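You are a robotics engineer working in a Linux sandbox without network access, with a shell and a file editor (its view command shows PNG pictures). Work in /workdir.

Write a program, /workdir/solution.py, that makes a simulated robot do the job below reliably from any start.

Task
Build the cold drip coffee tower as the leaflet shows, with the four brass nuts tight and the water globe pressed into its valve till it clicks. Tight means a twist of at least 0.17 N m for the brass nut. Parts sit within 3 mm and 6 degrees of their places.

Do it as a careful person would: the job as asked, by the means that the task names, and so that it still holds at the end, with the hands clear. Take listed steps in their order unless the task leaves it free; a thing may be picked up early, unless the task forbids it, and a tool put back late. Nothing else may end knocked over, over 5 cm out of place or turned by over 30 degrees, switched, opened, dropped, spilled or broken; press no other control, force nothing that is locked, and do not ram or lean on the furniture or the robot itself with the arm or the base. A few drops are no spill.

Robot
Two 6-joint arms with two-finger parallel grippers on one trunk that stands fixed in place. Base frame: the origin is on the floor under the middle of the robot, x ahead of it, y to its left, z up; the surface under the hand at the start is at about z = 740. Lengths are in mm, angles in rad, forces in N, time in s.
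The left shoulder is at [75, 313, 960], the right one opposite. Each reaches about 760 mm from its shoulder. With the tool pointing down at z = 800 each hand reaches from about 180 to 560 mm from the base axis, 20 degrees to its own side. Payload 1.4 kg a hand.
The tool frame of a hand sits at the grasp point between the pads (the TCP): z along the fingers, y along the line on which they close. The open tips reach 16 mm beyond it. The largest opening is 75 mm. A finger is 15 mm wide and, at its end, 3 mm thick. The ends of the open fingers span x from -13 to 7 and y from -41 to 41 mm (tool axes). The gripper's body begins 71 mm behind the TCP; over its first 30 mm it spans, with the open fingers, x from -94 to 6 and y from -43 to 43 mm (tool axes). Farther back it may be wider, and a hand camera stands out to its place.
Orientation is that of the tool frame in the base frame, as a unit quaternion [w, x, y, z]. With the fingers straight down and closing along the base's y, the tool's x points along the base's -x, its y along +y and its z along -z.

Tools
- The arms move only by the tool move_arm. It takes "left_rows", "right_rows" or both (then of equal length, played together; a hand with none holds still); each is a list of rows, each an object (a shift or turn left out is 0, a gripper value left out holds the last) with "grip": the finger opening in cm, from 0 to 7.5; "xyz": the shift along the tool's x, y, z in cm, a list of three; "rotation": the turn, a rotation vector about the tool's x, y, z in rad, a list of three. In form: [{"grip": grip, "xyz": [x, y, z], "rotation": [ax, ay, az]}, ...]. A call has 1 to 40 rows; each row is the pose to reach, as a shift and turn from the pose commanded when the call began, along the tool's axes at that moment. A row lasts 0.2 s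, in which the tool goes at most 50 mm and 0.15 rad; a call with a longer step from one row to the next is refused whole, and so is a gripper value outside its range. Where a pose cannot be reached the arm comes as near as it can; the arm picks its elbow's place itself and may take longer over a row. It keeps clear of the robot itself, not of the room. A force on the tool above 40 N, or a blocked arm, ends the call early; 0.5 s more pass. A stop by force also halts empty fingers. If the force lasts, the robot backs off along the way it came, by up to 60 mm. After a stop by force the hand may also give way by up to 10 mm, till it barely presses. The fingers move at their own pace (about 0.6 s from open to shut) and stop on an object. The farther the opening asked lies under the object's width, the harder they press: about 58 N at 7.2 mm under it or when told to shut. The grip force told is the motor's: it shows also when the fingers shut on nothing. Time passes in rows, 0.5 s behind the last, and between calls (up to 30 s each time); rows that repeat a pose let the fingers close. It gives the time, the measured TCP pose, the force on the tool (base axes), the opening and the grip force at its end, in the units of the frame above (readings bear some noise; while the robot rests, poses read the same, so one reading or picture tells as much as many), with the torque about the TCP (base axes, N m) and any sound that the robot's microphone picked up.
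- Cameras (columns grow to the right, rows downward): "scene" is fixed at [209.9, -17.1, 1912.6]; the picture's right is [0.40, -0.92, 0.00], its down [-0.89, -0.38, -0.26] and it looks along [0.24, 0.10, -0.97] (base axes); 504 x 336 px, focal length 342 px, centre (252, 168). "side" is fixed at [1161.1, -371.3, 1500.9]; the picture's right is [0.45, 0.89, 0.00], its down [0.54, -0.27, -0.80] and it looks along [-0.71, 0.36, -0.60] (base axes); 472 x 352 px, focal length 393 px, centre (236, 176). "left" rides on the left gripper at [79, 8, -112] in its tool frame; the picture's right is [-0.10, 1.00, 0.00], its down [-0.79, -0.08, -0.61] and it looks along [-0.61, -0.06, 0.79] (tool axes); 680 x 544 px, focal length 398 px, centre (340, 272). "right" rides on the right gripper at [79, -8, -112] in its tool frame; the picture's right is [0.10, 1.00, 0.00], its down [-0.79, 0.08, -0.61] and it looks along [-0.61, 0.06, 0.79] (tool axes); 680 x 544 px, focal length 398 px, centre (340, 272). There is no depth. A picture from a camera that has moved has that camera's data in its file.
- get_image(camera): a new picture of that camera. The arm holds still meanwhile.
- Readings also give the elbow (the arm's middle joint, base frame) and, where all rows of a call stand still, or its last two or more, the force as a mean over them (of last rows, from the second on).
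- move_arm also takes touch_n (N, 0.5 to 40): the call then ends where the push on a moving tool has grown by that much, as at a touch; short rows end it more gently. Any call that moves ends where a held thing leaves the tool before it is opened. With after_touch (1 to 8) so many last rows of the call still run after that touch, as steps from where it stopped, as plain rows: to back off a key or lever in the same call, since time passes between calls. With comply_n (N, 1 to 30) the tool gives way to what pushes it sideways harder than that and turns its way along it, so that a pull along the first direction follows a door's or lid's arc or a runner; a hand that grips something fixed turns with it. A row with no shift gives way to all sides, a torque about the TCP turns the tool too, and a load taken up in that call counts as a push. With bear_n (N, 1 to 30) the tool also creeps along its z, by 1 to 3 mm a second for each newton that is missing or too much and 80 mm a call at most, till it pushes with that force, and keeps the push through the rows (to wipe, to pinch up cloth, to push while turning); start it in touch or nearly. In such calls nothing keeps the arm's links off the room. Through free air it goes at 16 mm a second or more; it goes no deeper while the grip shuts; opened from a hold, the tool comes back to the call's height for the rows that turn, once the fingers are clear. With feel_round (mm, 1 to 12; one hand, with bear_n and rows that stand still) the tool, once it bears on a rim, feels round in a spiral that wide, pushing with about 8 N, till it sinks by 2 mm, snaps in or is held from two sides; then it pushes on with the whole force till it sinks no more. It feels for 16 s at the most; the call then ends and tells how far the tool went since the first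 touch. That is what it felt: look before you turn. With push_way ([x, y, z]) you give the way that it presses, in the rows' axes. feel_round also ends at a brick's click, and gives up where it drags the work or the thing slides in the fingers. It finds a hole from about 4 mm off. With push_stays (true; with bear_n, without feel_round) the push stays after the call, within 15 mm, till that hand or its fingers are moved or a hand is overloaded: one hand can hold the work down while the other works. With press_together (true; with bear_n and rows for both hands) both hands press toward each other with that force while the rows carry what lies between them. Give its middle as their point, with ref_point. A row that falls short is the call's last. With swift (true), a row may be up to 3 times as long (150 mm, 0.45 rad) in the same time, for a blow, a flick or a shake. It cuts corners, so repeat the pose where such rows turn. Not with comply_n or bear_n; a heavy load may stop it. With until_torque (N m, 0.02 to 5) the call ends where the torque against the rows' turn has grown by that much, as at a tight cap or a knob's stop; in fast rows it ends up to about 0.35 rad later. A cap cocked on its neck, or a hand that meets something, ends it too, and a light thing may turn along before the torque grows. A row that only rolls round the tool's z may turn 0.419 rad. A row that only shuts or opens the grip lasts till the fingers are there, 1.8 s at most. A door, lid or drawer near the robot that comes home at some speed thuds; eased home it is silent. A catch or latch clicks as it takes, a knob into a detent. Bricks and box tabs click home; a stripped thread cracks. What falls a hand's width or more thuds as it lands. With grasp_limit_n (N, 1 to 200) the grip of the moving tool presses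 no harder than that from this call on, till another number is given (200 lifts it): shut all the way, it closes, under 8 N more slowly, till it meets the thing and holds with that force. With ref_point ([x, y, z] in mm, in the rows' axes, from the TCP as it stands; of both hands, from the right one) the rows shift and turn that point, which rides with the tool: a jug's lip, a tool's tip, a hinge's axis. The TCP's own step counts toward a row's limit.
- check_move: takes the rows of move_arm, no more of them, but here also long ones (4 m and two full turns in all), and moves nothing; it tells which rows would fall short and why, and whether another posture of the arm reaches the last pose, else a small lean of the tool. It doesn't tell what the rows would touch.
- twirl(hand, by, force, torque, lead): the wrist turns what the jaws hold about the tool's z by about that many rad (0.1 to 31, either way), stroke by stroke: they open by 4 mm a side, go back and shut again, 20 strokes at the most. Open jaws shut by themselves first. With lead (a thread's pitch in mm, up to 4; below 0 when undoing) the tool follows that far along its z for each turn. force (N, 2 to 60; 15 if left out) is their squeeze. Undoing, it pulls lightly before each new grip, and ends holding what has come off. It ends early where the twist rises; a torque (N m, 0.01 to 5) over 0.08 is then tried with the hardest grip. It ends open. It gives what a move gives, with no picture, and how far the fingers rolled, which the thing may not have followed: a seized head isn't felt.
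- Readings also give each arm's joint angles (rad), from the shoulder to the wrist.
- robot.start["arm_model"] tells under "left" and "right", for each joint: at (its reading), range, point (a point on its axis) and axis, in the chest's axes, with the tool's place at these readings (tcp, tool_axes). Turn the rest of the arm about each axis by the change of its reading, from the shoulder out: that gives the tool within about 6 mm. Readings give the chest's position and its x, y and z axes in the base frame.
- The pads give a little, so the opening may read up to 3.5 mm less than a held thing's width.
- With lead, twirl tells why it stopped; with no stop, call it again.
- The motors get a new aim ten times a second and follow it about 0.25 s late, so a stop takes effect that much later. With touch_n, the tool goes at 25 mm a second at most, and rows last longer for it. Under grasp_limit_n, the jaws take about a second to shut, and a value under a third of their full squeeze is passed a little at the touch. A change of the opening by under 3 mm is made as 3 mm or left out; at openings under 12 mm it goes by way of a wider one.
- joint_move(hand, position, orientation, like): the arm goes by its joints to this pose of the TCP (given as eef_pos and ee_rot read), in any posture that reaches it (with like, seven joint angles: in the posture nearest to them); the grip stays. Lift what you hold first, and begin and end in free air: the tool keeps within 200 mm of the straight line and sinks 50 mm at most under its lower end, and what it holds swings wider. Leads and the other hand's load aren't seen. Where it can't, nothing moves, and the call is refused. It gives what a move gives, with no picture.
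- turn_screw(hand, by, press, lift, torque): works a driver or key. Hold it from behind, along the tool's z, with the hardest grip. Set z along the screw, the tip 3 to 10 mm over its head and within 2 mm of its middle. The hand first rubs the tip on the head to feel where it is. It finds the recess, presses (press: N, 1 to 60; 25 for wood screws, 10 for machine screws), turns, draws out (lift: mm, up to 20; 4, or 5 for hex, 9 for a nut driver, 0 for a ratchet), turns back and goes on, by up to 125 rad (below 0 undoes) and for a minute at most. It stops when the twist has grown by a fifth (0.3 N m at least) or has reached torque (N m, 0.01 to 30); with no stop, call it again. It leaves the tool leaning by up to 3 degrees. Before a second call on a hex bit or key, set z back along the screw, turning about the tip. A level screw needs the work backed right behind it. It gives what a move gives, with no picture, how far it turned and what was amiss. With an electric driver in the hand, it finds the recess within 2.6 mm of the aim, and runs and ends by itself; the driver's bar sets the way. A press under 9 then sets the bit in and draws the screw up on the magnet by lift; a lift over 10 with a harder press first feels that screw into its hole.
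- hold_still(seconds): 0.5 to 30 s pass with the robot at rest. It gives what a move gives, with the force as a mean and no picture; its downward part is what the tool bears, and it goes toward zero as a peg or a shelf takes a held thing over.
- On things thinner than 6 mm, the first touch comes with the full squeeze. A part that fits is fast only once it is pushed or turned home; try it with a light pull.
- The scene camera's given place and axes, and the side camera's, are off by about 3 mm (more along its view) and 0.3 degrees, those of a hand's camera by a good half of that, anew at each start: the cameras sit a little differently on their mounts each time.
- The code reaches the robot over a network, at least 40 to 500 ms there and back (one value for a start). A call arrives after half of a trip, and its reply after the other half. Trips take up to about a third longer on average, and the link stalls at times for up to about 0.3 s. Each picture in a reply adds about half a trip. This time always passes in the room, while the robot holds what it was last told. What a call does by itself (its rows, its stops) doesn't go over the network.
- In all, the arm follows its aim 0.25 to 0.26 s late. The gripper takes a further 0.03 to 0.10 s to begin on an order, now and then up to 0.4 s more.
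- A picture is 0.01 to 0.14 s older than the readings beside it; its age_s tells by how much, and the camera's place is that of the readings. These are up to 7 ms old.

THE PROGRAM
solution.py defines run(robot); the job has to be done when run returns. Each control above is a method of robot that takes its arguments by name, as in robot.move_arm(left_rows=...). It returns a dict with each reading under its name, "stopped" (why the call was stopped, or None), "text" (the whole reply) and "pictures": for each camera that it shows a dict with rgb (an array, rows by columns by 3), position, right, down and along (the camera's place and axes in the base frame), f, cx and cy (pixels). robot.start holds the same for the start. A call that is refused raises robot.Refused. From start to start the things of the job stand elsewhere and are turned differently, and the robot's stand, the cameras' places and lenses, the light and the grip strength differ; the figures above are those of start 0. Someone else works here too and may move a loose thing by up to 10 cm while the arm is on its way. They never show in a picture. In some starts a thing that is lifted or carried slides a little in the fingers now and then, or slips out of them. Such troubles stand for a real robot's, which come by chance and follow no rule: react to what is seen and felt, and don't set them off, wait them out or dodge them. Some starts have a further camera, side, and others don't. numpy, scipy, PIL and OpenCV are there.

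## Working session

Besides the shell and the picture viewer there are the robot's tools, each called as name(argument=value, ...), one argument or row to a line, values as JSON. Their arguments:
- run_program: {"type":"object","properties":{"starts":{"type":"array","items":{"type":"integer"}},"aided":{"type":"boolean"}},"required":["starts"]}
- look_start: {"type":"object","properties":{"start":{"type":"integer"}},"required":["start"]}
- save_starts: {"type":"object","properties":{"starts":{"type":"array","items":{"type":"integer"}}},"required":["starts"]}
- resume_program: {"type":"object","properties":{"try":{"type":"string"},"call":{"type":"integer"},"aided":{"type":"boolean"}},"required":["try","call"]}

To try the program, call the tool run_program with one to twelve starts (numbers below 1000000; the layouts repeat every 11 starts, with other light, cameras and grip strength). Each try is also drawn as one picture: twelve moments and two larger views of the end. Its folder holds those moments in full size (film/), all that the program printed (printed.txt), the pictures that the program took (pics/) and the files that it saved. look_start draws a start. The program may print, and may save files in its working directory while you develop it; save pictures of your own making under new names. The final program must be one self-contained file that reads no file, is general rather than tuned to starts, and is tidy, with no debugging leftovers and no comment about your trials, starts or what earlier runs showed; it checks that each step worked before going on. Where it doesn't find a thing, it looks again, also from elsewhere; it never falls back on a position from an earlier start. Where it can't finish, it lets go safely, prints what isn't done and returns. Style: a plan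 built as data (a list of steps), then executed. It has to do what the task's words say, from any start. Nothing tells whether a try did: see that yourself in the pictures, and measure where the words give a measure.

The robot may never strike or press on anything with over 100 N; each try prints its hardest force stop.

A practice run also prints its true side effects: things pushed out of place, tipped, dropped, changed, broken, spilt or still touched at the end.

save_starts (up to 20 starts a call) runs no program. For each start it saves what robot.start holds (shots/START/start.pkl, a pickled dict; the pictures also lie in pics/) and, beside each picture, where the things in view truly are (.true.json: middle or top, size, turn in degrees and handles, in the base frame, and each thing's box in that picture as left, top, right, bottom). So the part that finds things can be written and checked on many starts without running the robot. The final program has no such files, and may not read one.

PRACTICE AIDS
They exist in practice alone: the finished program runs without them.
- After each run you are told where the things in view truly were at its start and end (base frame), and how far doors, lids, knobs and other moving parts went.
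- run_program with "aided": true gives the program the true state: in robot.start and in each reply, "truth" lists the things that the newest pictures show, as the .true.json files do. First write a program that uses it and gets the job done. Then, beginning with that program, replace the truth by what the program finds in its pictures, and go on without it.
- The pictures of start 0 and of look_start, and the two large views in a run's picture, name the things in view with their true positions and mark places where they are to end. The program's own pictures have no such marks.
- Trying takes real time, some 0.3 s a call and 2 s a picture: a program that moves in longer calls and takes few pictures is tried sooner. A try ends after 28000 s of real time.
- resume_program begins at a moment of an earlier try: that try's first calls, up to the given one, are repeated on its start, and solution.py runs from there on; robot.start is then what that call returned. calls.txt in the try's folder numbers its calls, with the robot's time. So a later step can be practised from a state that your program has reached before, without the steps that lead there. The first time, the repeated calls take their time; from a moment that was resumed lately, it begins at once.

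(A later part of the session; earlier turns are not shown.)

```bash
cd /workdir; ls; wc -l src/*.py; ls runs | tail -15
```

```text
dev
pics
runs
shots
solution.py
src
start0
v
   159 src/a_geom.py
   129 src/b_shape.py
   209 src/c_parts.py
   230 src/d_view.py
   165 src/e_world.py
   270 src/f_arm.py
   139 src/g_room.py
   241 src/h_find.py
   400 src/i_hand.py
   132 src/j_base.py
   121 src/k_nuts.py
    68 src/z_plan.py
  2263 total
029_start57
029_start58
029_start59
035_start1008
035_start60
035_start61
035_start62
035_start63
035_start64
035_start65
035_start66
035_start67
035_start68
035_start69
035_start70
```

```bash
cd /workdir; cat src/h_find.py src/z_plan.py
```

```text
# ---------------------------------------------------------------------------- finding things

LOOSE = ["base", "pillar rack", "glass rack", "shelf", "shelf", "carafe", "lid", "filter", "nut", "nut", "nut", "nut"]
RACKS = {"pillar rack": [(name, (x, y, 19)) for name, y in (("dark pillar", -25), ("pale pillar", 25)) for x in SLOTS],
         "glass rack": [("cup", (-85, 0, 40)), ("valve", (-5, 0, 40, np.pi / 2)), ("globe", (80, 0, 40))]}


def apart(a, b):
    """The level distance between two points."""
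    return np.linalg.norm(a[:2] - b[:2])


def worth(world, arm, q, groups, point, radius):
    """How well a hand's camera sees each of these groups of parts around a point, with the joints at q."""
    camera, arms = arm.model.pose(q) @ arm.camera.T, world.other(arm).pieces() + arm.pieces(q)
    seen = [sum(np.sum(cdist([point], world.in_sight(arm.side, part, camera, arms)) < radius) for part in group)
            for group in groups]
    return np.prod(np.add(seen, 1.0) ** (1 / max(len(seen), 1))) / max(np.linalg.norm(camera[:3, 3] - point), 200)


def face(world, arm, groups, point, radius=200, avoid=(), anew=False):
    """Brings a hand's camera to where it sees groups of parts around a point well. Returns whether there is such a place."""
    obstacles, lens = world.obstacles(arm) + list(avoid), world.views[arm.side]
    radial = np.arctan2(*(point - shoulder(arm.side))[1::-1])
    rng, choices = np.random.default_rng(world.mishaps), []
    for k in range(1200):
        T = hand_pose((0, 0, 0), radial + rng.uniform(-0.9, 0.9), rng.uniform(0, 1.3))
        ray = unit(np.r_[(rng.uniform((140, 70), (540, 200)) - lens.centre) / lens.f, 1])
        T = shifted(T, point - apply(T @ arm.camera.T, ray * rng.uniform(220, 400)))
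        q, room = arm.model.solve(T)
        if room > 0.15 and T[0, 3] > 200 and arm.length(q - arm.q) > 120 * anew and arm.clearance([q], obstacles)[0] > 52:
            choices.append((worth(world, arm, q, groups, point, radius) / (1 + np.linalg.norm(q - arm.q) / 6), k, T))
            if len(choices) == 25:
                break
    stay = not anew and arm.clearance([arm.q], obstacles)[0] > 35
    if choices and not (stay and worth(world, arm, arm.q, groups, point, radius) > 0.8 * max(choices)[0]):
        arm.travel(max(choices)[2])
    return bool(choices)


def nearest_arm(world, point):
    """The nearer arm of those that are free."""
    return min(world.arms.values(), key=lambda arm: (arm.held is not None, apart(point, shoulder(arm.side))))


def lookouts(world, near):
    """Takes pictures of the table, from above and then with the hands around a place, and yields each camera's name."""
    world.park()
    for name in sorted(set(world.cameras) - set(SIDE)):
        world.picture(name)
        yield name
    for spot in sorted(box((380, 580), (-420, -140, 140, 420), (TABLE,)), key=lambda spot: apart(spot, near)):
        arm = nearest_arm(world, spot)
        if face(world, arm, [], spot, anew=True):
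            world.look(arm.side)
            yield arm.side


def candidates(world, camera, shape, but=(), tops=()):
    """Merits and places on the table, or on these tops, where a shape's colours show and no known thing is: the best first."""
    view, eye = world.views[camera], world.cameras[camera].pose()
    found = view.sweep(shape, eye, (570, 0), (310, 580))
    for top in tops:
        slab, W = top.shape.solids[0], top.pose()
        found += [(merit, T) for merit, T in view.sweep(shape, eye, W[:2, 3], (125, 125), apply(W, slab.hull.points)[:, 2].max())
                  if slab.distance(apply(inv(W), T[:3, 3] - 3 * UP)) < 0]
    taken = world.obstacles(but=[*but, *world.furniture])
    arms = [(solid, inv(eye) @ T) for solid, T in solids(world.arm_pieces())]
    return [(merit, T) for merit, T in sorted(found, key=lambda place: -place[0])
            if T[0, 3] > world.edge - 5 and clearances(apply(T, [[8 * UP]]), taken)[0] > 5
            and hidden(apply(inv(eye) @ T, shape.paints[0][1]), arms).mean() < 0.7]


def strays(world, camera, part):
    """Places where a part may have fallen: there the table is covered, but not by anything that is known."""
    view, eye, cell = world.views[camera], world.cameras[camera].pose(), 3.0
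    xs, ys = np.arange(world.edge + 9, 780, cell), np.arange(-560, 560, cell)
    points, size = apply(inv(eye), box(xs, ys, [TABLE])), np.ptp(part.shape.skin(), axis=0)
    known = world.obstacles(but=[part, world.table]) + solids(world.arm_pieces())
    known = ~view.inside(view.project(points)) | hidden(points, [(solid, inv(eye) @ T) for solid, T in known])
    known = cv2.dilate(known.reshape(len(xs), len(ys)).astype(np.uint8), np.ones((7, 7)))
    covered = (cv2.blur(view.colour_map("table", eye, xs, ys, TABLE), (3, 3)) < 0.55) & (known == 0)
    count, labels = cv2.connectedComponents(cv2.dilate(covered.astype(np.uint8), np.ones((9, 9))))
    found = []
    for k in range(1, count):
        cells = np.argwhere(covered & (labels == k)).astype(np.float32) * cell
        (x, y), radius = cv2.minEnclosingCircle(cells)
        if len(cells) > 12 and 0.2 < radius / size.max() < 1.2:
            spot = np.array([xs[0] + x, ys[0] + y, TABLE])
            found.append(at(*(spot + (eye[:3, 3] - spot) * size.min() / 2 / (eye[2, 3] - TABLE))[:2], TABLE))
    return found


def rests(part, T):
    """Guesses at how a part lies at a place: in one of its rests, or else leaning on something."""
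    shape, guesses = part.shape, []
    angular = 0 < shape.period < 2 * np.pi or not part.kind.holds
    for lean in part.kind.rests:
        tipped = 0 < lean < np.pi
        for yaw in np.arange(0, 2 * np.pi, np.pi if angular else np.pi / 4) if tipped else [0]:
            guesses.append((-0.12 * (lean > 0), None, T @ at(0, 0, 0, yaw) @ shape.lying(lean), FALLEN if tipped else ON_TABLE))
    return guesses + [(-0.25, None, shifted(T, 8 * UP), LEANING) for _, _, T, _ in guesses[:2] if angular]


def perches(part, top, near):
    """Guesses at how a part lies on top of another, around a point."""
    slab = top.shape.solids[0]
    points = box(np.arange(-105, 106, 30), (-30, 0, 30), [slab.hull.points[:, 2].max()])
    points = apply(top.pose(), points[slab.distance(points - 5 * UP) < -4])
    return [guess for point in points if apart(point, near) < 50 for guess in rests(part, at(*point))]


def places(world, part):
    """Goes looking for a missed part, and yields rival guesses for each place where it may be."""
    last, middle, stack = part.pose(), part.middle(), [other for other in world.parts if other.root() is part]
    tops = [top for top in world.all("shelf", "base", *RACKS) if len(part.kind.rests) > 1]
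    for carrier, T in [(part.carrier, part.T)] if part.carrier else [part.home, part.bound]:
        if carrier and apart((carrier.pose() @ T)[:3, 3], middle) < 30:
            yield [(0, carrier, T, ASKEW)]
    for count, camera in enumerate(lookouts(world, middle)):
        found = candidates(world, camera, part.shape, [part, *stack], tops * (part.name == "nut")) if part.shape.paints else []
        found = [T for _, T in found[:6]]
        if len(part.kind.rests) > 1:
            found += [T for T in strays(world, camera, part) if all(apart(T[:3, 3], other[:3, 3]) > 15 for other in found)]
        for T in sorted(found, key=lambda T: apart(T[:3, 3], middle))[:3]:
            turn = yaw_of(inv(last) @ T)
            yield rests(part, T @ at(0, 0, 0, wrap(turn, part.shape.period) - turn) if stack[1:] else T)
        if count == 0 and not part.carrier:
            yield [(0, None, last, ON_TABLE)] + rests(part, at(*middle[:2], TABLE, yaw_of(last)))
            yield from filter(None, (perches(part, top, middle) for top in tops))


def find_knob(valve, shots):
    """Turns the valve about its axis to where these views, with their cameras' poses, show its black knob."""
    poses = [valve.pose() @ at(0, 0, 0, turn) for turn in np.arange(48) * np.pi / 24]
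    points = np.array([apply(T, KNOB) for T in poses])
    black = sum(view.likeness("black", eye, points).mean(1) for view, eye in shots)
    if black.max() > 0.3:
        valve.turn_about(poses[np.argmax(np.roll(black, 1) + black + np.roll(black, -1))])
        valve.loosen([0, 0, 0, 0, 0, 0.1], np.eye(4))


def confirm(world, part, guesses):
    """Looks at a place from two sides and takes the best of the guesses at how a part is there. Returns whether it holds."""
    part.put(*guesses[0][1:])
    arm, shots = nearest_arm(world, part.middle()), []
    for anew in (False, True):
        if face(world, arm, [[part]], part.middle(), anew=anew):
            world.look(arm.side)
            shots.append((world.views[arm.side], arm.camera.pose()))
            guesses = world.likeliest(arm.side, part, guesses, part.kind.least)[:8]
            part.put(*guesses[0][1:])
    note("confirm", part.name, part.middle(), np.degrees(lean_of(part.pose())), [round(float(g[0]), 2) for g in guesses[:4]])
    others = world.obstacles(but=[*world.furniture, *(other for other in world.parts if other.root() is part.root())])
    part.doubted = guesses[0][0] < 1.6 * part.kind.least or clearances(np.array([[part.middle()]]), others)[0] < 0
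    if not part.doubted:
        if part.name == "valve":
            find_knob(part, shots)
        world.observe(arm.side, part)
    return not part.doubted


def refind(world, part):
    last = part.carrier, part.T, ASKEW if part.carrier else ON_TABLE
    for guesses in places(world, part):
        if confirm(world, part, guesses):
            part.fitted &= part.carrier is last[0]
            return
        part.put(*last)
    raise Trouble(f"the {part.name} is nowhere to be seen")


def glance(world):
    """Makes sure, from above, that the table is not bare where a loose thing should stand."""
    world.picture("scene")
    for part in world.parts:
        if part.carrier is None and part.name not in RACKS and part.shape.paints and lean_of(part.pose()) < 0.2:
            points = apply(part.pose(), part.shape.paints[0][1])
            if world.views["scene"].likeness("table", world.cameras["scene"].pose(), points).mean() > 0.3:
                raise part.missed()


def take_stock(world):
    """Follows up the things that are missed, or that the scene camera shows to have been moved on the table."""
    for arm in world.arms.values():
        arm.back_off()
    world.park()
    world.picture("scene")
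    for part in world.parts:
        if part.carrier is None and part.kind.holds and part.shape.paints:
            found = candidates(world, "scene", part.shape, [part])
            part.doubted |= 18 < min((apart(T[:3, 3], part.middle()) for _, T in found), default=0) < 130
    for part in world.parts:
        if part.doubted:
            refind(world, part)


def survey(world):
    """Finds everything on the table."""
    unknown = Solid(box((280, 1000), (-600, 600), (TABLE, TABLE + 175)))
    world.furniture[2:] = [unknown]
    missing = list((Counter(LOOSE) - Counter(part.name for part in world.parts)).elements())
    for camera in lookouts(world, SITE):
        merits = {name: [merit for merit, _ in candidates(world, camera, KINDS[name].shape)[:1]] for name in set(missing)}
        for name in sorted(missing, key=lambda name: (name != "nut", merits[name]), reverse=True):
            guesses = [(2 * merit, None, T, ON_TABLE) for merit, T in candidates(world, camera, KINDS[name].shape)[:3]]
            if guesses:
                part = world.add(name, *guesses[0][1:])
                if part.kind.landmark:
                    part.put(*world.likeliest(camera, part, guesses, 0)[0][1:])
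                for rider, spot in RACKS.get(name, ()):
                    world.add(rider, part, at(*spot), IN_RACK)
                world.observe(camera, part)
                part.loosen(ON_TABLE * (0.7 if name in RACKS else 0.2))
                missing.remove(name)
        if not missing:
            break
    else:
        raise Trouble(f"a {missing[0]} is nowhere to be seen")
    behind = max(shelf.points()[:, 0].max() for shelf in world.all("shelf")) + 15
    leaflet = np.vstack([box((behind, 1100), (80, 600), (TABLE,)), box((behind + 90, 1100), (80, 600), (1050,))])
    world.furniture[2:] = [Solid(leaflet)]


def calibrate(world):
    """Lets each hand learn its errors from a few views, and checks from close by what those have not shown well."""
    seen = []
    for side, names in (("left", ("base", "pillar rack", "shelf")), ("right", ("base", "glass rack", "lid"))):
        arm = world.arms[side]
        for name in names:
            mark = world.all(name)[0]
            face(world, arm, [[mark]], mark.middle())
            small = [part for part in world.parts if not part.kind.landmark and len(world.in_sight(side, part)) > 30]
            seen += world.look(side, *small)
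            mark.doubted |= mark not in seen
    for part in world.all("shelf", "carafe", "filter", "lid"):
        if seen.count(part) < 2:
            confirm(world, part, [(0, None, part.pose(), ON_TABLE)])
    take_stock(world)


# ---------------------------------------------------------------------------------- the plan
# A step is a label and a skill; for a part, also its kind, the label of what it sits on, and its seat there.

PLAN = [
    ("survey", survey),
    ("calibration", calibrate),
    ("base", bring_base),
    ("carafe", fit, "carafe", "base", at(0, 0, 24)),
    *[(f"dark pillar {k + 1}", fit, "dark pillar", "base", at(*CORNERS[k] + 24 * UP)) for k in (0, 2, 1, 3)],
    ("lower shelf", fit, "shelf", "base", at(0, 0, 144)),
    ("cup", fit, "cup", "lower shelf", at(0, 0, 12)),
    ("filter", fit, "filter", "cup", at(0, 0, 4)),
    *[(f"pale pillar {k}", fit, "pale pillar", f"dark pillar {k}", at(0, 0, 132)) for k in (1, 3, 2, 4)],
    ("upper shelf", fit, "shelf", "base", at(0, 0, 266)),
    *[(f"nut {k}", screw, "nut", f"pale pillar {k}", at(0, 0, 122)) for k in (1, 2, 3, 4)],
    ("valve", fit, "valve", "upper shelf", at(0, 0, 12, np.pi / 2)),
    ("globe", fit, "globe", "valve", at(0, 0, 26.5)),
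    ("lid", fit, "lid", "globe", at(0, 0, 76.5)),
    ("hands clear", World.park),
]
ATTEMPTS = 10


def recover(world, done):
    """Takes stock after a mishap, and brings the base back if it has been moved while it was bare."""
    take_stock(world)
    base = done.get("base")
    if base and "carafe" not in done and apart(base.middle(), base.home[1][:3, 3]) > 20:
        bring_base(world)


def carry_out(world, done, label, skill, name=None, support=None, seat=None):
    """Does a step; after a mishap it recovers and tries again. Returns whether the step is done."""
    for attempt in range(ATTEMPTS):
        try:
            if "survey" in done and attempt:
                recover(world, done)
            elif "survey" in done:
                glance(world)
            done[label] = skill(world, name, done[support], seat) if name else skill(world)
            keep(label, world, done)
            return True
        except Exception as trouble:
            print(f"{label}: {trouble}")
            world.mishaps += 1
            mishap(world)
    return False


def let_go(world):
    """Puts down what is held and takes the hands away."""
    for arm in world.arms.values():
            if arm.held:
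                put_back(world, arm)
            arm.park()


def run(robot):
    world, done = World(robot), {}
    if all(carry_out(world, done, *step) for step in PLAN):
        print("The tower is built.")
    else:
        let_go(world)
        print("Not done:", ", ".join(label for label, *_ in PLAN if label not in done))
```

```bash
cd /workdir; cat src/i_hand.py
```

```text
# ------------------------------------------------------------------- picking up and putting down

def headroom(part, W, grip):
    """How far a hand must rise from its grip on a part at a pose, be it to clear the part or to unseat it."""
    return max(apply(W, part.shape.skin())[:, 2].max() - (W @ grip)[2, 3] + 20, part.kind.entry + 14)


def strain(arm, T, lift, opening, obstacles, bound=np.inf):
    """How hard it is for a hand to come straight down to a pose; infinite where it can't, or beyond the bound."""
    qs, rooms = zip(*(arm.model.solve(shifted(T, height * UP)) for height in (4, lift / 2, lift)))
    cost = 0.08 / max(min(rooms), 1e-3) + 0.4 * (qs[0][4] - np.pi / 2) ** 2 + 0.15 * qs[0][5] ** 2
    if min(rooms) < 0.07 or cost > bound:
        return np.inf
    fingers = arm.clearance(qs[:2], obstacles, opening, which=np.s_[4:]).min()
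    rest = arm.clearance(qs, obstacles, which=np.s_[1:4]).min()
    return cost + max(3 / fingers - 0.6, 0) + max(8 / rest - 0.3, 0) if fingers > 2 and rest > 5 else np.inf


def easiest(arm, part, W, grip, opening, obstacles, setting=False):
    """The least strain of a grip on a part at a pose, and the like turn of the part that has it.

    The valve may, at a cost, be set down with its knob in a wrong direction. For pressing, the wrist should give little.
    """
    period, lift = part.shape.period, headroom(part, W, grip)
    angles = np.arange(0, 2 * np.pi - 1e-3, np.pi / 12 if not period or setting and part.name == "valve" else period)
    tools = {angle: W @ at(0, 0, 0, angle) @ grip for angle in angles}
    best, solutions = (np.inf, 0), {angle: inverse(arm.side, T) for angle, T in tools.items() if abs(T[2, 1]) < 0.45}
    for angle in sorted(solutions, key=lambda angle: -solutions[angle][1]):
        (q, room), T = solutions[angle], tools[angle]
        if room > 0:
            extra = 5 * abs(T[2, 1]) + (4 + 3 * abs(wrap(angle))) * (part.name == "valve" and angle > 0)
            extra += np.abs(arm.give(q, TIPS, 120 * UP)).max() if setting and part.kind.snaps else 0
            best = min(best, (extra + strain(arm, T, lift, opening, obstacles, best[0] - extra), angle))
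    return best[0], at(0, 0, 0, best[1])


@dataclass
class Grip:
    """An arm's hold on a part, with the tool's pose in the part's frame and the turn with which the part is set down."""
    cost: float = np.inf
    arm: Arm = None
    hold: Hold = None
    T: np.ndarray = None
    turn: np.ndarray = None


def choose_grip(world, part, start, seat):
    """The grip that best suits a part both at its start and at its seat."""
    obstacles, best = world.obstacles(but=[part]), Grip()
    for hold, arm in itertools.product(part.kind.holds, world.arms.values()):
        for tilt in hold.tilts:
            T, turns = hand_pose(hold.point, hold.heading, np.radians(tilt)) @ at(*-hold.tip), []
            cost = hold.cost + 0.005 * abs(tilt) + 0.4 * sum(old.arm is arm and np.allclose(old.T[2], T[2]) for old in part.tried)
            for W, setting in ((start, False), (seat, True)):
                more, turn = easiest(arm, part, W, T, hold.opening, obstacles, setting) if cost < best.cost else (np.inf, None)
                cost, turns = cost + more, turns + [turn]
            best = Grip(cost, arm, hold, turns[0] @ T, turns[1]) if cost < best.cost else best
    return best


def pick(world, part, grip):
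    arm, hold, T = grip.arm, grip.hold, grip.T
    lift = headroom(part, part.pose(), T)
    note("fit", part.name, arm.side, grip.cost, np.degrees(np.arccos(-T[2, 2])), T[:3, 3], hold.width, np.degrees(lean_of(part.pose())))
    part.tried.append(grip)
    arm.travel(shifted(part.pose() @ T, lift * UP), grip=hold.opening)
    part.loosen(NUDGED)
    if part not in world.look(arm.side, part):
        raise part.missed()
    arm.line(shifted(part.pose() @ T, 18 * UP), step=7)
    world.look(arm.side, part)
    arm.line(part.pose() @ T, step=4)
    miss = log(inv(part.pose() @ T) @ arm.pose())
    note("pick miss", miss[:3], np.degrees(miss[3:]))
    if np.linalg.norm(miss[:3]) > 1.2:
        arm.settle(part.pose() @ T, TIPS, 1.0)
    arm.grip(0)
    miss = log(inv(part.pose() @ T) @ arm.pose())
    note("closed", arm.opening, miss[:3], np.degrees(miss[3:]))
    if not -hold.slack < arm.opening - hold.width < 3:
        arm.grip(hold.opening)
        arm.rise(lift)
        raise part.missed()
    T, part.home = T @ exp(miss * (1, 0, 1, 0, 1, 0)), (part.carrier, part.T)
    part.put(arm.model, inv(T), IN_HAND, T)
    arm.held, arm.hold, arm.tries = part, hold, 0
    arm.rise(min(lift, part.kind.entry + 26), step=4)
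    note("lifted", arm.opening, arm.force)


def slides(arm, share):
    """Guesses at the held part's pose: as it was, slid down by up to a share of its size, or askew."""
    part = arm.held
    if part.name == "shelf":
        # A shelf is held off its middle, so it tips as it slides.
        side = np.sign(inv(part.T)[1, 3])
        poses = [part.T @ pose(rx(side * a), (0, side * 60, 0)) @ at(0, -side * 60, 0) for a in np.arange(0, 1.1 * share, 0.05)]
    else:
        most = share * np.ptp(part.shape.skin(), axis=0).max()
        poses = [shifted(part.T, -way * arm.pose()[2, :3]) for way in (0, -4, *np.arange(4, most, 4))]
    return [(-0.05 * (k > 0), arm.model, T, SLID) for k, T in enumerate(poses)] + [(-0.05, arm.model, part.T, 0.75 * ASKEW)]


def watch(world, arm, guides):
    """Looks at the held part with its own hand's camera and, if parts guide it, with the other's too. Returns what is seen."""
    part, cameras = arm.held, [arm.side] + [world.other(arm).side] * bool(guides)
    seen = [found for camera in cameras for found in world.look(camera, *guides)]
    part.loosen(0.3 * IN_HAND, inv(part.T))
    for share in (0.2, 0.5):
        guesses, scores = slides(arm, share), world.scores(cameras, part)
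        for camera in cameras:
            guesses = [(*guess[:3], SLID) for guess in world.likeliest(camera, part, guesses, 0)[:5]]
        score, *guess = guesses[0]
        if score > max(sum(scores) + 0.05 * len(cameras), part.kind.least * len(cameras) * (0.75 + share / 2)):
            change = log(inv(part.T) @ guess[1])  # dbg
            note("SLID", part.name, share, np.round(scores, 2), score, change[:3], np.degrees(change[3:]), arm.opening)
            part.put(*guess)
        if world.make_out(cameras, part):
            return seen + [part]
    return seen


def placed(support, seat):
    return support.pose() @ seat if support else seat


class Approach:
    """Brings the part that an arm holds to a seat on a support (None: in the room)."""

    def __init__(self, world, arm, support, seat):
        self.world, self.arm, self.support, self.seat, self.part, self.kind = world, arm, support, seat, arm.held, arm.held.kind
        skin = self.part.shape.skin()
        self.foot, self.radius = skin[:, 2].min() * UP, 45 + np.linalg.norm(skin[:, :2], axis=1).max()
        self.mouth = apply(placed(support, seat), self.foot + self.kind.entry * UP)
        self.guides = [other for other in world.parts if support and other.root() is support.root()
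                       and cdist([self.mouth], other.points()).min() < self.radius - 25]

    def goal(self, height=0.0):
        """The tool's pose with the part so high over its seat."""
        T = placed(self.support, self.seat) @ inv(self.part.T)
        return shifted(T, height * UP - self.kind.lead * min(height / self.kind.entry, 1) * unit(T[:3, 2] * (1, 1, 0)))

    def miss(self, height=0.0):
        """How far the part's foot is from where it should be at that height."""
        foot = apply(self.part.T, self.foot)
        return apply(self.arm.pose(), foot) - apply(self.goal(height), foot)

    def orient(self):
        """Chooses the easiest of the like ways in which the part fits. Returns whether there is any."""
        cost, turn = easiest(self.arm, self.part, placed(self.support, self.seat), inv(self.part.T),
                             self.arm.hold.opening, self.world.obstacles(but=[self.part]), True)
        if self.part.name == "valve":
            self.seat = self.seat @ turn
        else:
            self.part.turn_about(self.part.pose() @ inv(turn))
        self.part.bound = self.support, self.seat
        return cost < np.inf

    def align(self):
        """Holds the part just over the place where it enters."""
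        world, arm, part, above = self.world, self.arm, self.part, self.kind.entry + 5
        arm.travel(self.goal(min(headroom(part, placed(self.support, self.seat), inv(part.T)), self.kind.entry + 26)))
        if self.guides:
            face(world, world.other(arm), [[part], self.guides], self.mouth, self.radius, solids(arm.pieces(arm.reach(self.goal()))))
        seen = watch(world, arm, self.guides)
        if self.guides and not any(other.root() is self.support.root() for other in seen):
            raise self.support.root().missed()
        arm.line(self.goal(above), step=4)
        arm.settle(self.goal(above), apply(part.T, self.foot))
        for _ in range(3 if self.guides else 0):
            if part not in watch(world, arm, self.guides):
                arm.rise(25, step=4)
                raise Trouble(f"the {part.name} can't be made out in the hand")
            off = np.linalg.norm(self.miss(above) * (1, 1, 0.4))
            note("aligned", self.miss(above))
            if off > 1:
                arm.settle(self.goal(above), apply(part.T, self.foot))
            if off < 2.5:
                break

    def lower(self):
        """Lowers the part, first just into its seat and then home, rocking it where it sticks. Returns how far it stays above."""
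        arm, kind = self.arm, self.kind
        for height, enough in [(kind.entry - 6, 3)] * (kind.entry > 10) + [(0, 1.2)]:
            arm.line(self.goal(height), step=2.5)
            for force in kind.push * np.array([0.5, 1, 1, 1.5, 1.5]):
                before = self.miss(height)[2]
                note("gap", self.miss(height), height, arm.force)
                if height and before < enough:
                    break
                arm.shake(self.goal(height + max(before - 2, 0)), -force * UP)
                if self.miss(height)[2] < enough or (force >= kind.push and self.miss(height)[2] > before - 0.4):
                    break
            if self.miss(height)[2] > 4:
                break
        gap = self.miss()[2]
        note("gap", self.miss(), "end", arm.force)
        arm.send([arm.holding(arm.q)] * 2)
        return min(gap, self.miss()[2])

    def release(self):
        arm, part = self.arm, self.part
        part.put(self.support, self.seat, SEATED if self.support else ON_TABLE / 4)
        arm.held = None
        arm.grip(arm.hold.opening)
        arm.rise(part.points()[:, 2].max() - arm.pose()[2, 3] + 20, step=6)


def press(arm):
    """Pushes the held part straight down and eases off again, harder each time. Returns whether it clicked."""
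    q = arm.q
    start = arm.pose()  # dbg
    for force in range(16, 45, 4):
        ramp = np.linspace(arm.holding(q), arm.holding(q, -force * UP), force // 4 + 2)
        reply = arm.send([*ramp, ramp[-1], ramp[-1], *ramp[::-1]])
        note("press", force, arm.force, arm.torque, (arm.pose() - start)[:3, 3], np.degrees(log(inv(start) @ arm.pose())[3:]), arm.opening, reply.get("heard"), arm.give(q, TIPS, -force * UP))
        if reply["stopped"]:
            arm.synchronise()
            arm.follow([q])
        if any(sound in reply.get("heard", "") for sound in ("snap", "click")):
            return True
    return False


def seated(part, support, seat):
    miss = log(inv(seat) @ part.T)
    return part.carrier is support and np.linalg.norm(miss[:3]) < 3 and np.linalg.norm(miss[3:]) < 0.09


def place(world, arm, support, seat):
    """Sets the held part into its seat, lets go, and looks whether it is there."""
    way, part, kind = Approach(world, arm, support, seat), arm.held, arm.held.kind
    arm.tries += 1
    if arm.tries > 3 or not way.orient():
        put_back(world, arm)
        raise Trouble(f"the {part.name} can't be set in as it is held")
    way.align()
    slack = min(3, 0.65 * kind.entry)
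    home = -2.5 < way.lower() < slack
    if not home:
        part.loosen(SLID)
        watch(world, arm, way.guides)
        note("not home?", way.miss())
        home = -3 < way.miss()[2] < slack and apart(way.miss(), 0 * UP) < 4
    if not home or kind.snaps and not press(arm):
        arm.rise(kind.entry + 10 - min(way.miss()[2], kind.entry), step=4)
        raise Trouble(f"the {part.name} does not go home")
    part.fitted = kind.snaps
    way.release()
    part.loosen(2.5 * SEATED * (1, 1, 2, 1, 1, 1))
    cameras = arm.side, world.other(arm).side
    for camera in cameras:
        world.look(camera, but=part)
    if not world.make_out(cameras, part):
        raise part.missed()
    miss = log(inv(seat) @ part.T)  # dbg
    note("placed", part.name, miss[:3], np.degrees(miss[3:]))


def put_down(world, arm, carrier, T):
    """Lets go of the held part at a place where it does not have to fit exactly."""
    way = Approach(world, arm, carrier, T)
    note("put down")
    way.orient()
    way.align()
    way.lower()
    way.part.doubted = True
    way.release()


def free_spots(world, part, lane):
    """Bare spots of the table with room for a part, clear of the lane and apart from each other: the nearest ones."""
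    world.park()
    world.picture("scene")
    camera, xs, ys = world.cameras["scene"].pose(), np.arange(world.edge + 50, 560, 10), np.arange(-540, 540, 10.0)
    bare = cv2.blur(world.views["scene"].colour_map("table", camera, xs, ys, TABLE), (7, 7)) > 0.6
    spots = np.array([(xs[i], ys[j], TABLE) for i, j in np.argwhere(bare)])
    size, chosen = max(np.ptp(part.shape.skin(), axis=0).max() / 2, 40), []
    room = clearances(spots[:, None] + lathe(size, 5, size / 2, 5, n=12), world.obstacles(but=[part, world.table]) + lane)
    for spot in sorted(spots[room > 15], key=functools.partial(apart, part.middle())):
        chosen += [spot] * all(apart(spot, other) > 20 + 15 * len(chosen) for other in chosen)
    return chosen[:7]


def put_back(world, arm):
    """Puts the held part down where it was taken from or, if something else is there now, on a free spot."""
    part, (carrier, T) = arm.held, arm.held.home
    if not carrier and clearances(apply(T, part.shape.skin())[None], world.obstacles(but=[part, world.table]))[0] < 0:
        T = shifted(T, (free_spots(world, part, [])[0] - T[:3, 3]) * (1, 1, 0))
    put_down(world, arm, carrier, T)


def snatch(world, part):
    """The easiest grip on a fallen part from any side at all, with the jaws far apart."""
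    W, obstacles, best = part.pose(), world.obstacles(), Grip()
    sides = box(np.arange(24) * np.pi / 12, (0.1, 0.35, 0.6, 0.85), (52, 75))
    for point, arm in itertools.product({hold.point for hold in part.kind.holds}, world.arms.values()):
        for heading, tilt, opening in sides:
            T = hand_pose(apply(W, point), heading, tilt) @ at(*-TIPS)
            T = shifted(T, max(TABLE + 7 - apply(W, point)[2], 0) * UP)
            cost = 3 * abs(T[:3, 1] @ W[:3, 2]) + 0.5 * sum(np.allclose(old.T, inv(W) @ T, 0.2, 0.2) for old in part.tried)
            cost += strain(arm, T, headroom(part, W, inv(W) @ T), opening, obstacles, best.cost - cost)
            if cost < best.cost:
                best = Grip(cost, arm, Hold(point, TIPS, opening - 8, (), play=4, slack=opening - 12), inv(W) @ T, np.eye(4))
    return best


def nudge(world, part):
    """Pushes a part that no grip reaches some way into the open, with the shut fingers."""
    points, middle, choices = part.points(), part.middle(), []
    obstacles, others, things = (world.obstacles(but=but) for but in ([], [part], [part, world.table]))
    for way in circle(1, 0, 24):
        room = clearances(np.array([points + far * way for far in (0, 20, 40, 60)]), things)
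        if room.min() > min(room[0], 5) - 3 and room[-1] > room[0] and middle[0] + 60 * way[0] > world.edge + 50:
            behind = middle + way * (np.min((points - middle) @ way) - 14) + ((points[:, 2].min() - middle[2]) / 2 + 4) * UP
            for arm, heading, tilt in itertools.product(world.arms.values(), np.arange(12) * np.pi / 6, (0.1, 0.45, 0.8)):
                T = hand_pose(behind, heading, tilt) @ at(*-TIPS)
                cost = strain(arm, T, 60, 0, obstacles)
                if cost < np.inf:
                    cost += strain(arm, shifted(T, 75 * way), 60, 0, others) - room[-1] / 10 + way[0] * (middle[0] - SITE[0]) / 100
                    choices.append((cost, arm, T, way))
    cost, arm, T, way = min(choices, key=lambda choice: choice[0], default=[np.inf] * 4)
    if cost == np.inf:
        raise Trouble(f"the {part.name} is out of reach")
    note("nudge", part.name, arm.side, cost, way, T[:3, 2])
    arm.travel(shifted(T, 60 * UP), grip=0)
    world.look(arm.side)
    arm.line(T, step=4)
    for far in (25, 50, 75):
        arm.line(shifted(T, far * way), step=3)
        if apart(arm.pose()[:3, 3], T[:3, 3] + far * way) > 9:
            break
    arm.line(shifted(arm.pose(), -8 * way), shifted(arm.pose(), 60 * UP - 8 * way), step=6)
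    part.put(None, shifted(part.pose(), (far - 20) * way), FALLEN)
    refind(world, part)


def layings(world, part, spots):
    """Lists of ways to move a part to a spot, the most upright first: a grip, a place, and the poses for letting go and of rest."""
    kind, start = part.kind, part.pose()
    for lean in kind.lays:
        lay, rest = part.shape.lying(lean), part.shape.lying(max(rest for rest in kind.rests if rest <= lean))
        places = [at(*spot, yaw) for spot in spots for yaw in np.arange(4 if lean else 1) * np.pi / 2]
        grips = [choose_grip(world, part, start, T @ lay) for T in places]
        yield [(grip, T, T @ lay @ grip.turn, T @ rest @ grip.turn) for grip, T in zip(grips, places) if grip.arm]
    grip, obstacles = snatch(world, part), world.obstacles(but=[part])
    lay = inv(at(*part.middle()[:2], TABLE, np.arctan2(start[1, 2], start[0, 2]))) @ start
    places = [at(*spot, yaw) for spot in spots for yaw in np.arange(16) * np.pi / 8]
    yield [(grip, T, T @ lay, T @ lay) for T in places if grip.arm and strain(grip.arm, T @ lay @ grip.T, 45, 75, obstacles) < np.inf]


def set_aside(world, part, seat=None, lane=()):
    """Moves a part to a free spot, turning it as near to upright as one grip can, and handy for its seat."""
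    rng = np.random.default_rng(len(part.tried))

    def cost(way):
        grip, T, _, rest = way
        onward = 0 if seat is None else choose_grip(world, part, rest, seat).cost
        if onward == np.inf:
            onward = rng.uniform(20, 23) + min(choose_grip(world, part, rest, rest).cost, 10)
        return grip.cost + onward + apart(T[:3, 3], part.middle()) / 250

    ways = next(filter(None, layings(world, part, free_spots(world, part, list(lane)))), None)
    if not ways:
        return nudge(world, part)
    grip, T, lay, _ = min(ways, key=cost)
    note("aside", grip.arm.side, T[:3, 3], yaw_of(T), lean_of(lay), "snatch" * (grip.hold.tilts == ()))
    pick(world, part, grip)
    part.home = None, lay
    put_down(world, grip.arm, *part.home)
    if not confirm(world, part, rests(part, T)):
        raise part.missed()


def fetch(world, parts, seat):
    """Picks up the one of these parts that is easiest to bring to a seat, if need be by way of the table. Returns the arm."""
    for _ in range(5):
        parts = sorted(parts, key=lambda part: apart(part.middle(), seat[:3, 3]) + 300 * lean_of(part.pose()))
        grip, part = min(((choose_grip(world, part, part.pose(), seat), part) for part in parts[:2]), key=lambda choice: choice[0].cost)
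        if grip.cost < np.inf:
            pick(world, part, grip)
            return grip.arm
        set_aside(world, part, seat)
    raise Trouble(f"no grip takes the {part.name} to its place")


def fit(world, name, support, seat):
    """Brings a part into its seat on the support, going on from wherever a mishap has left it."""
    loose = [part for part in world.all(name) if not part.fitted]
    part = next((part for part in world.all(name) if part.carrier is support and np.linalg.norm((part.T - seat)[:3, 3]) < 40), None)
    if not (part and (part.fitted or seated(part, support, seat) and not part.kind.snaps)):
        arm = world.loaded_arm() or fetch(world, [part] if part else loose, support.pose() @ seat)
        part = arm.held
        place(world, arm, support, seat)
        if not (part.fitted or seated(part, support, seat)):
            raise Trouble(f"the {name} sits askew")
    part.fitted = True
    return part
```

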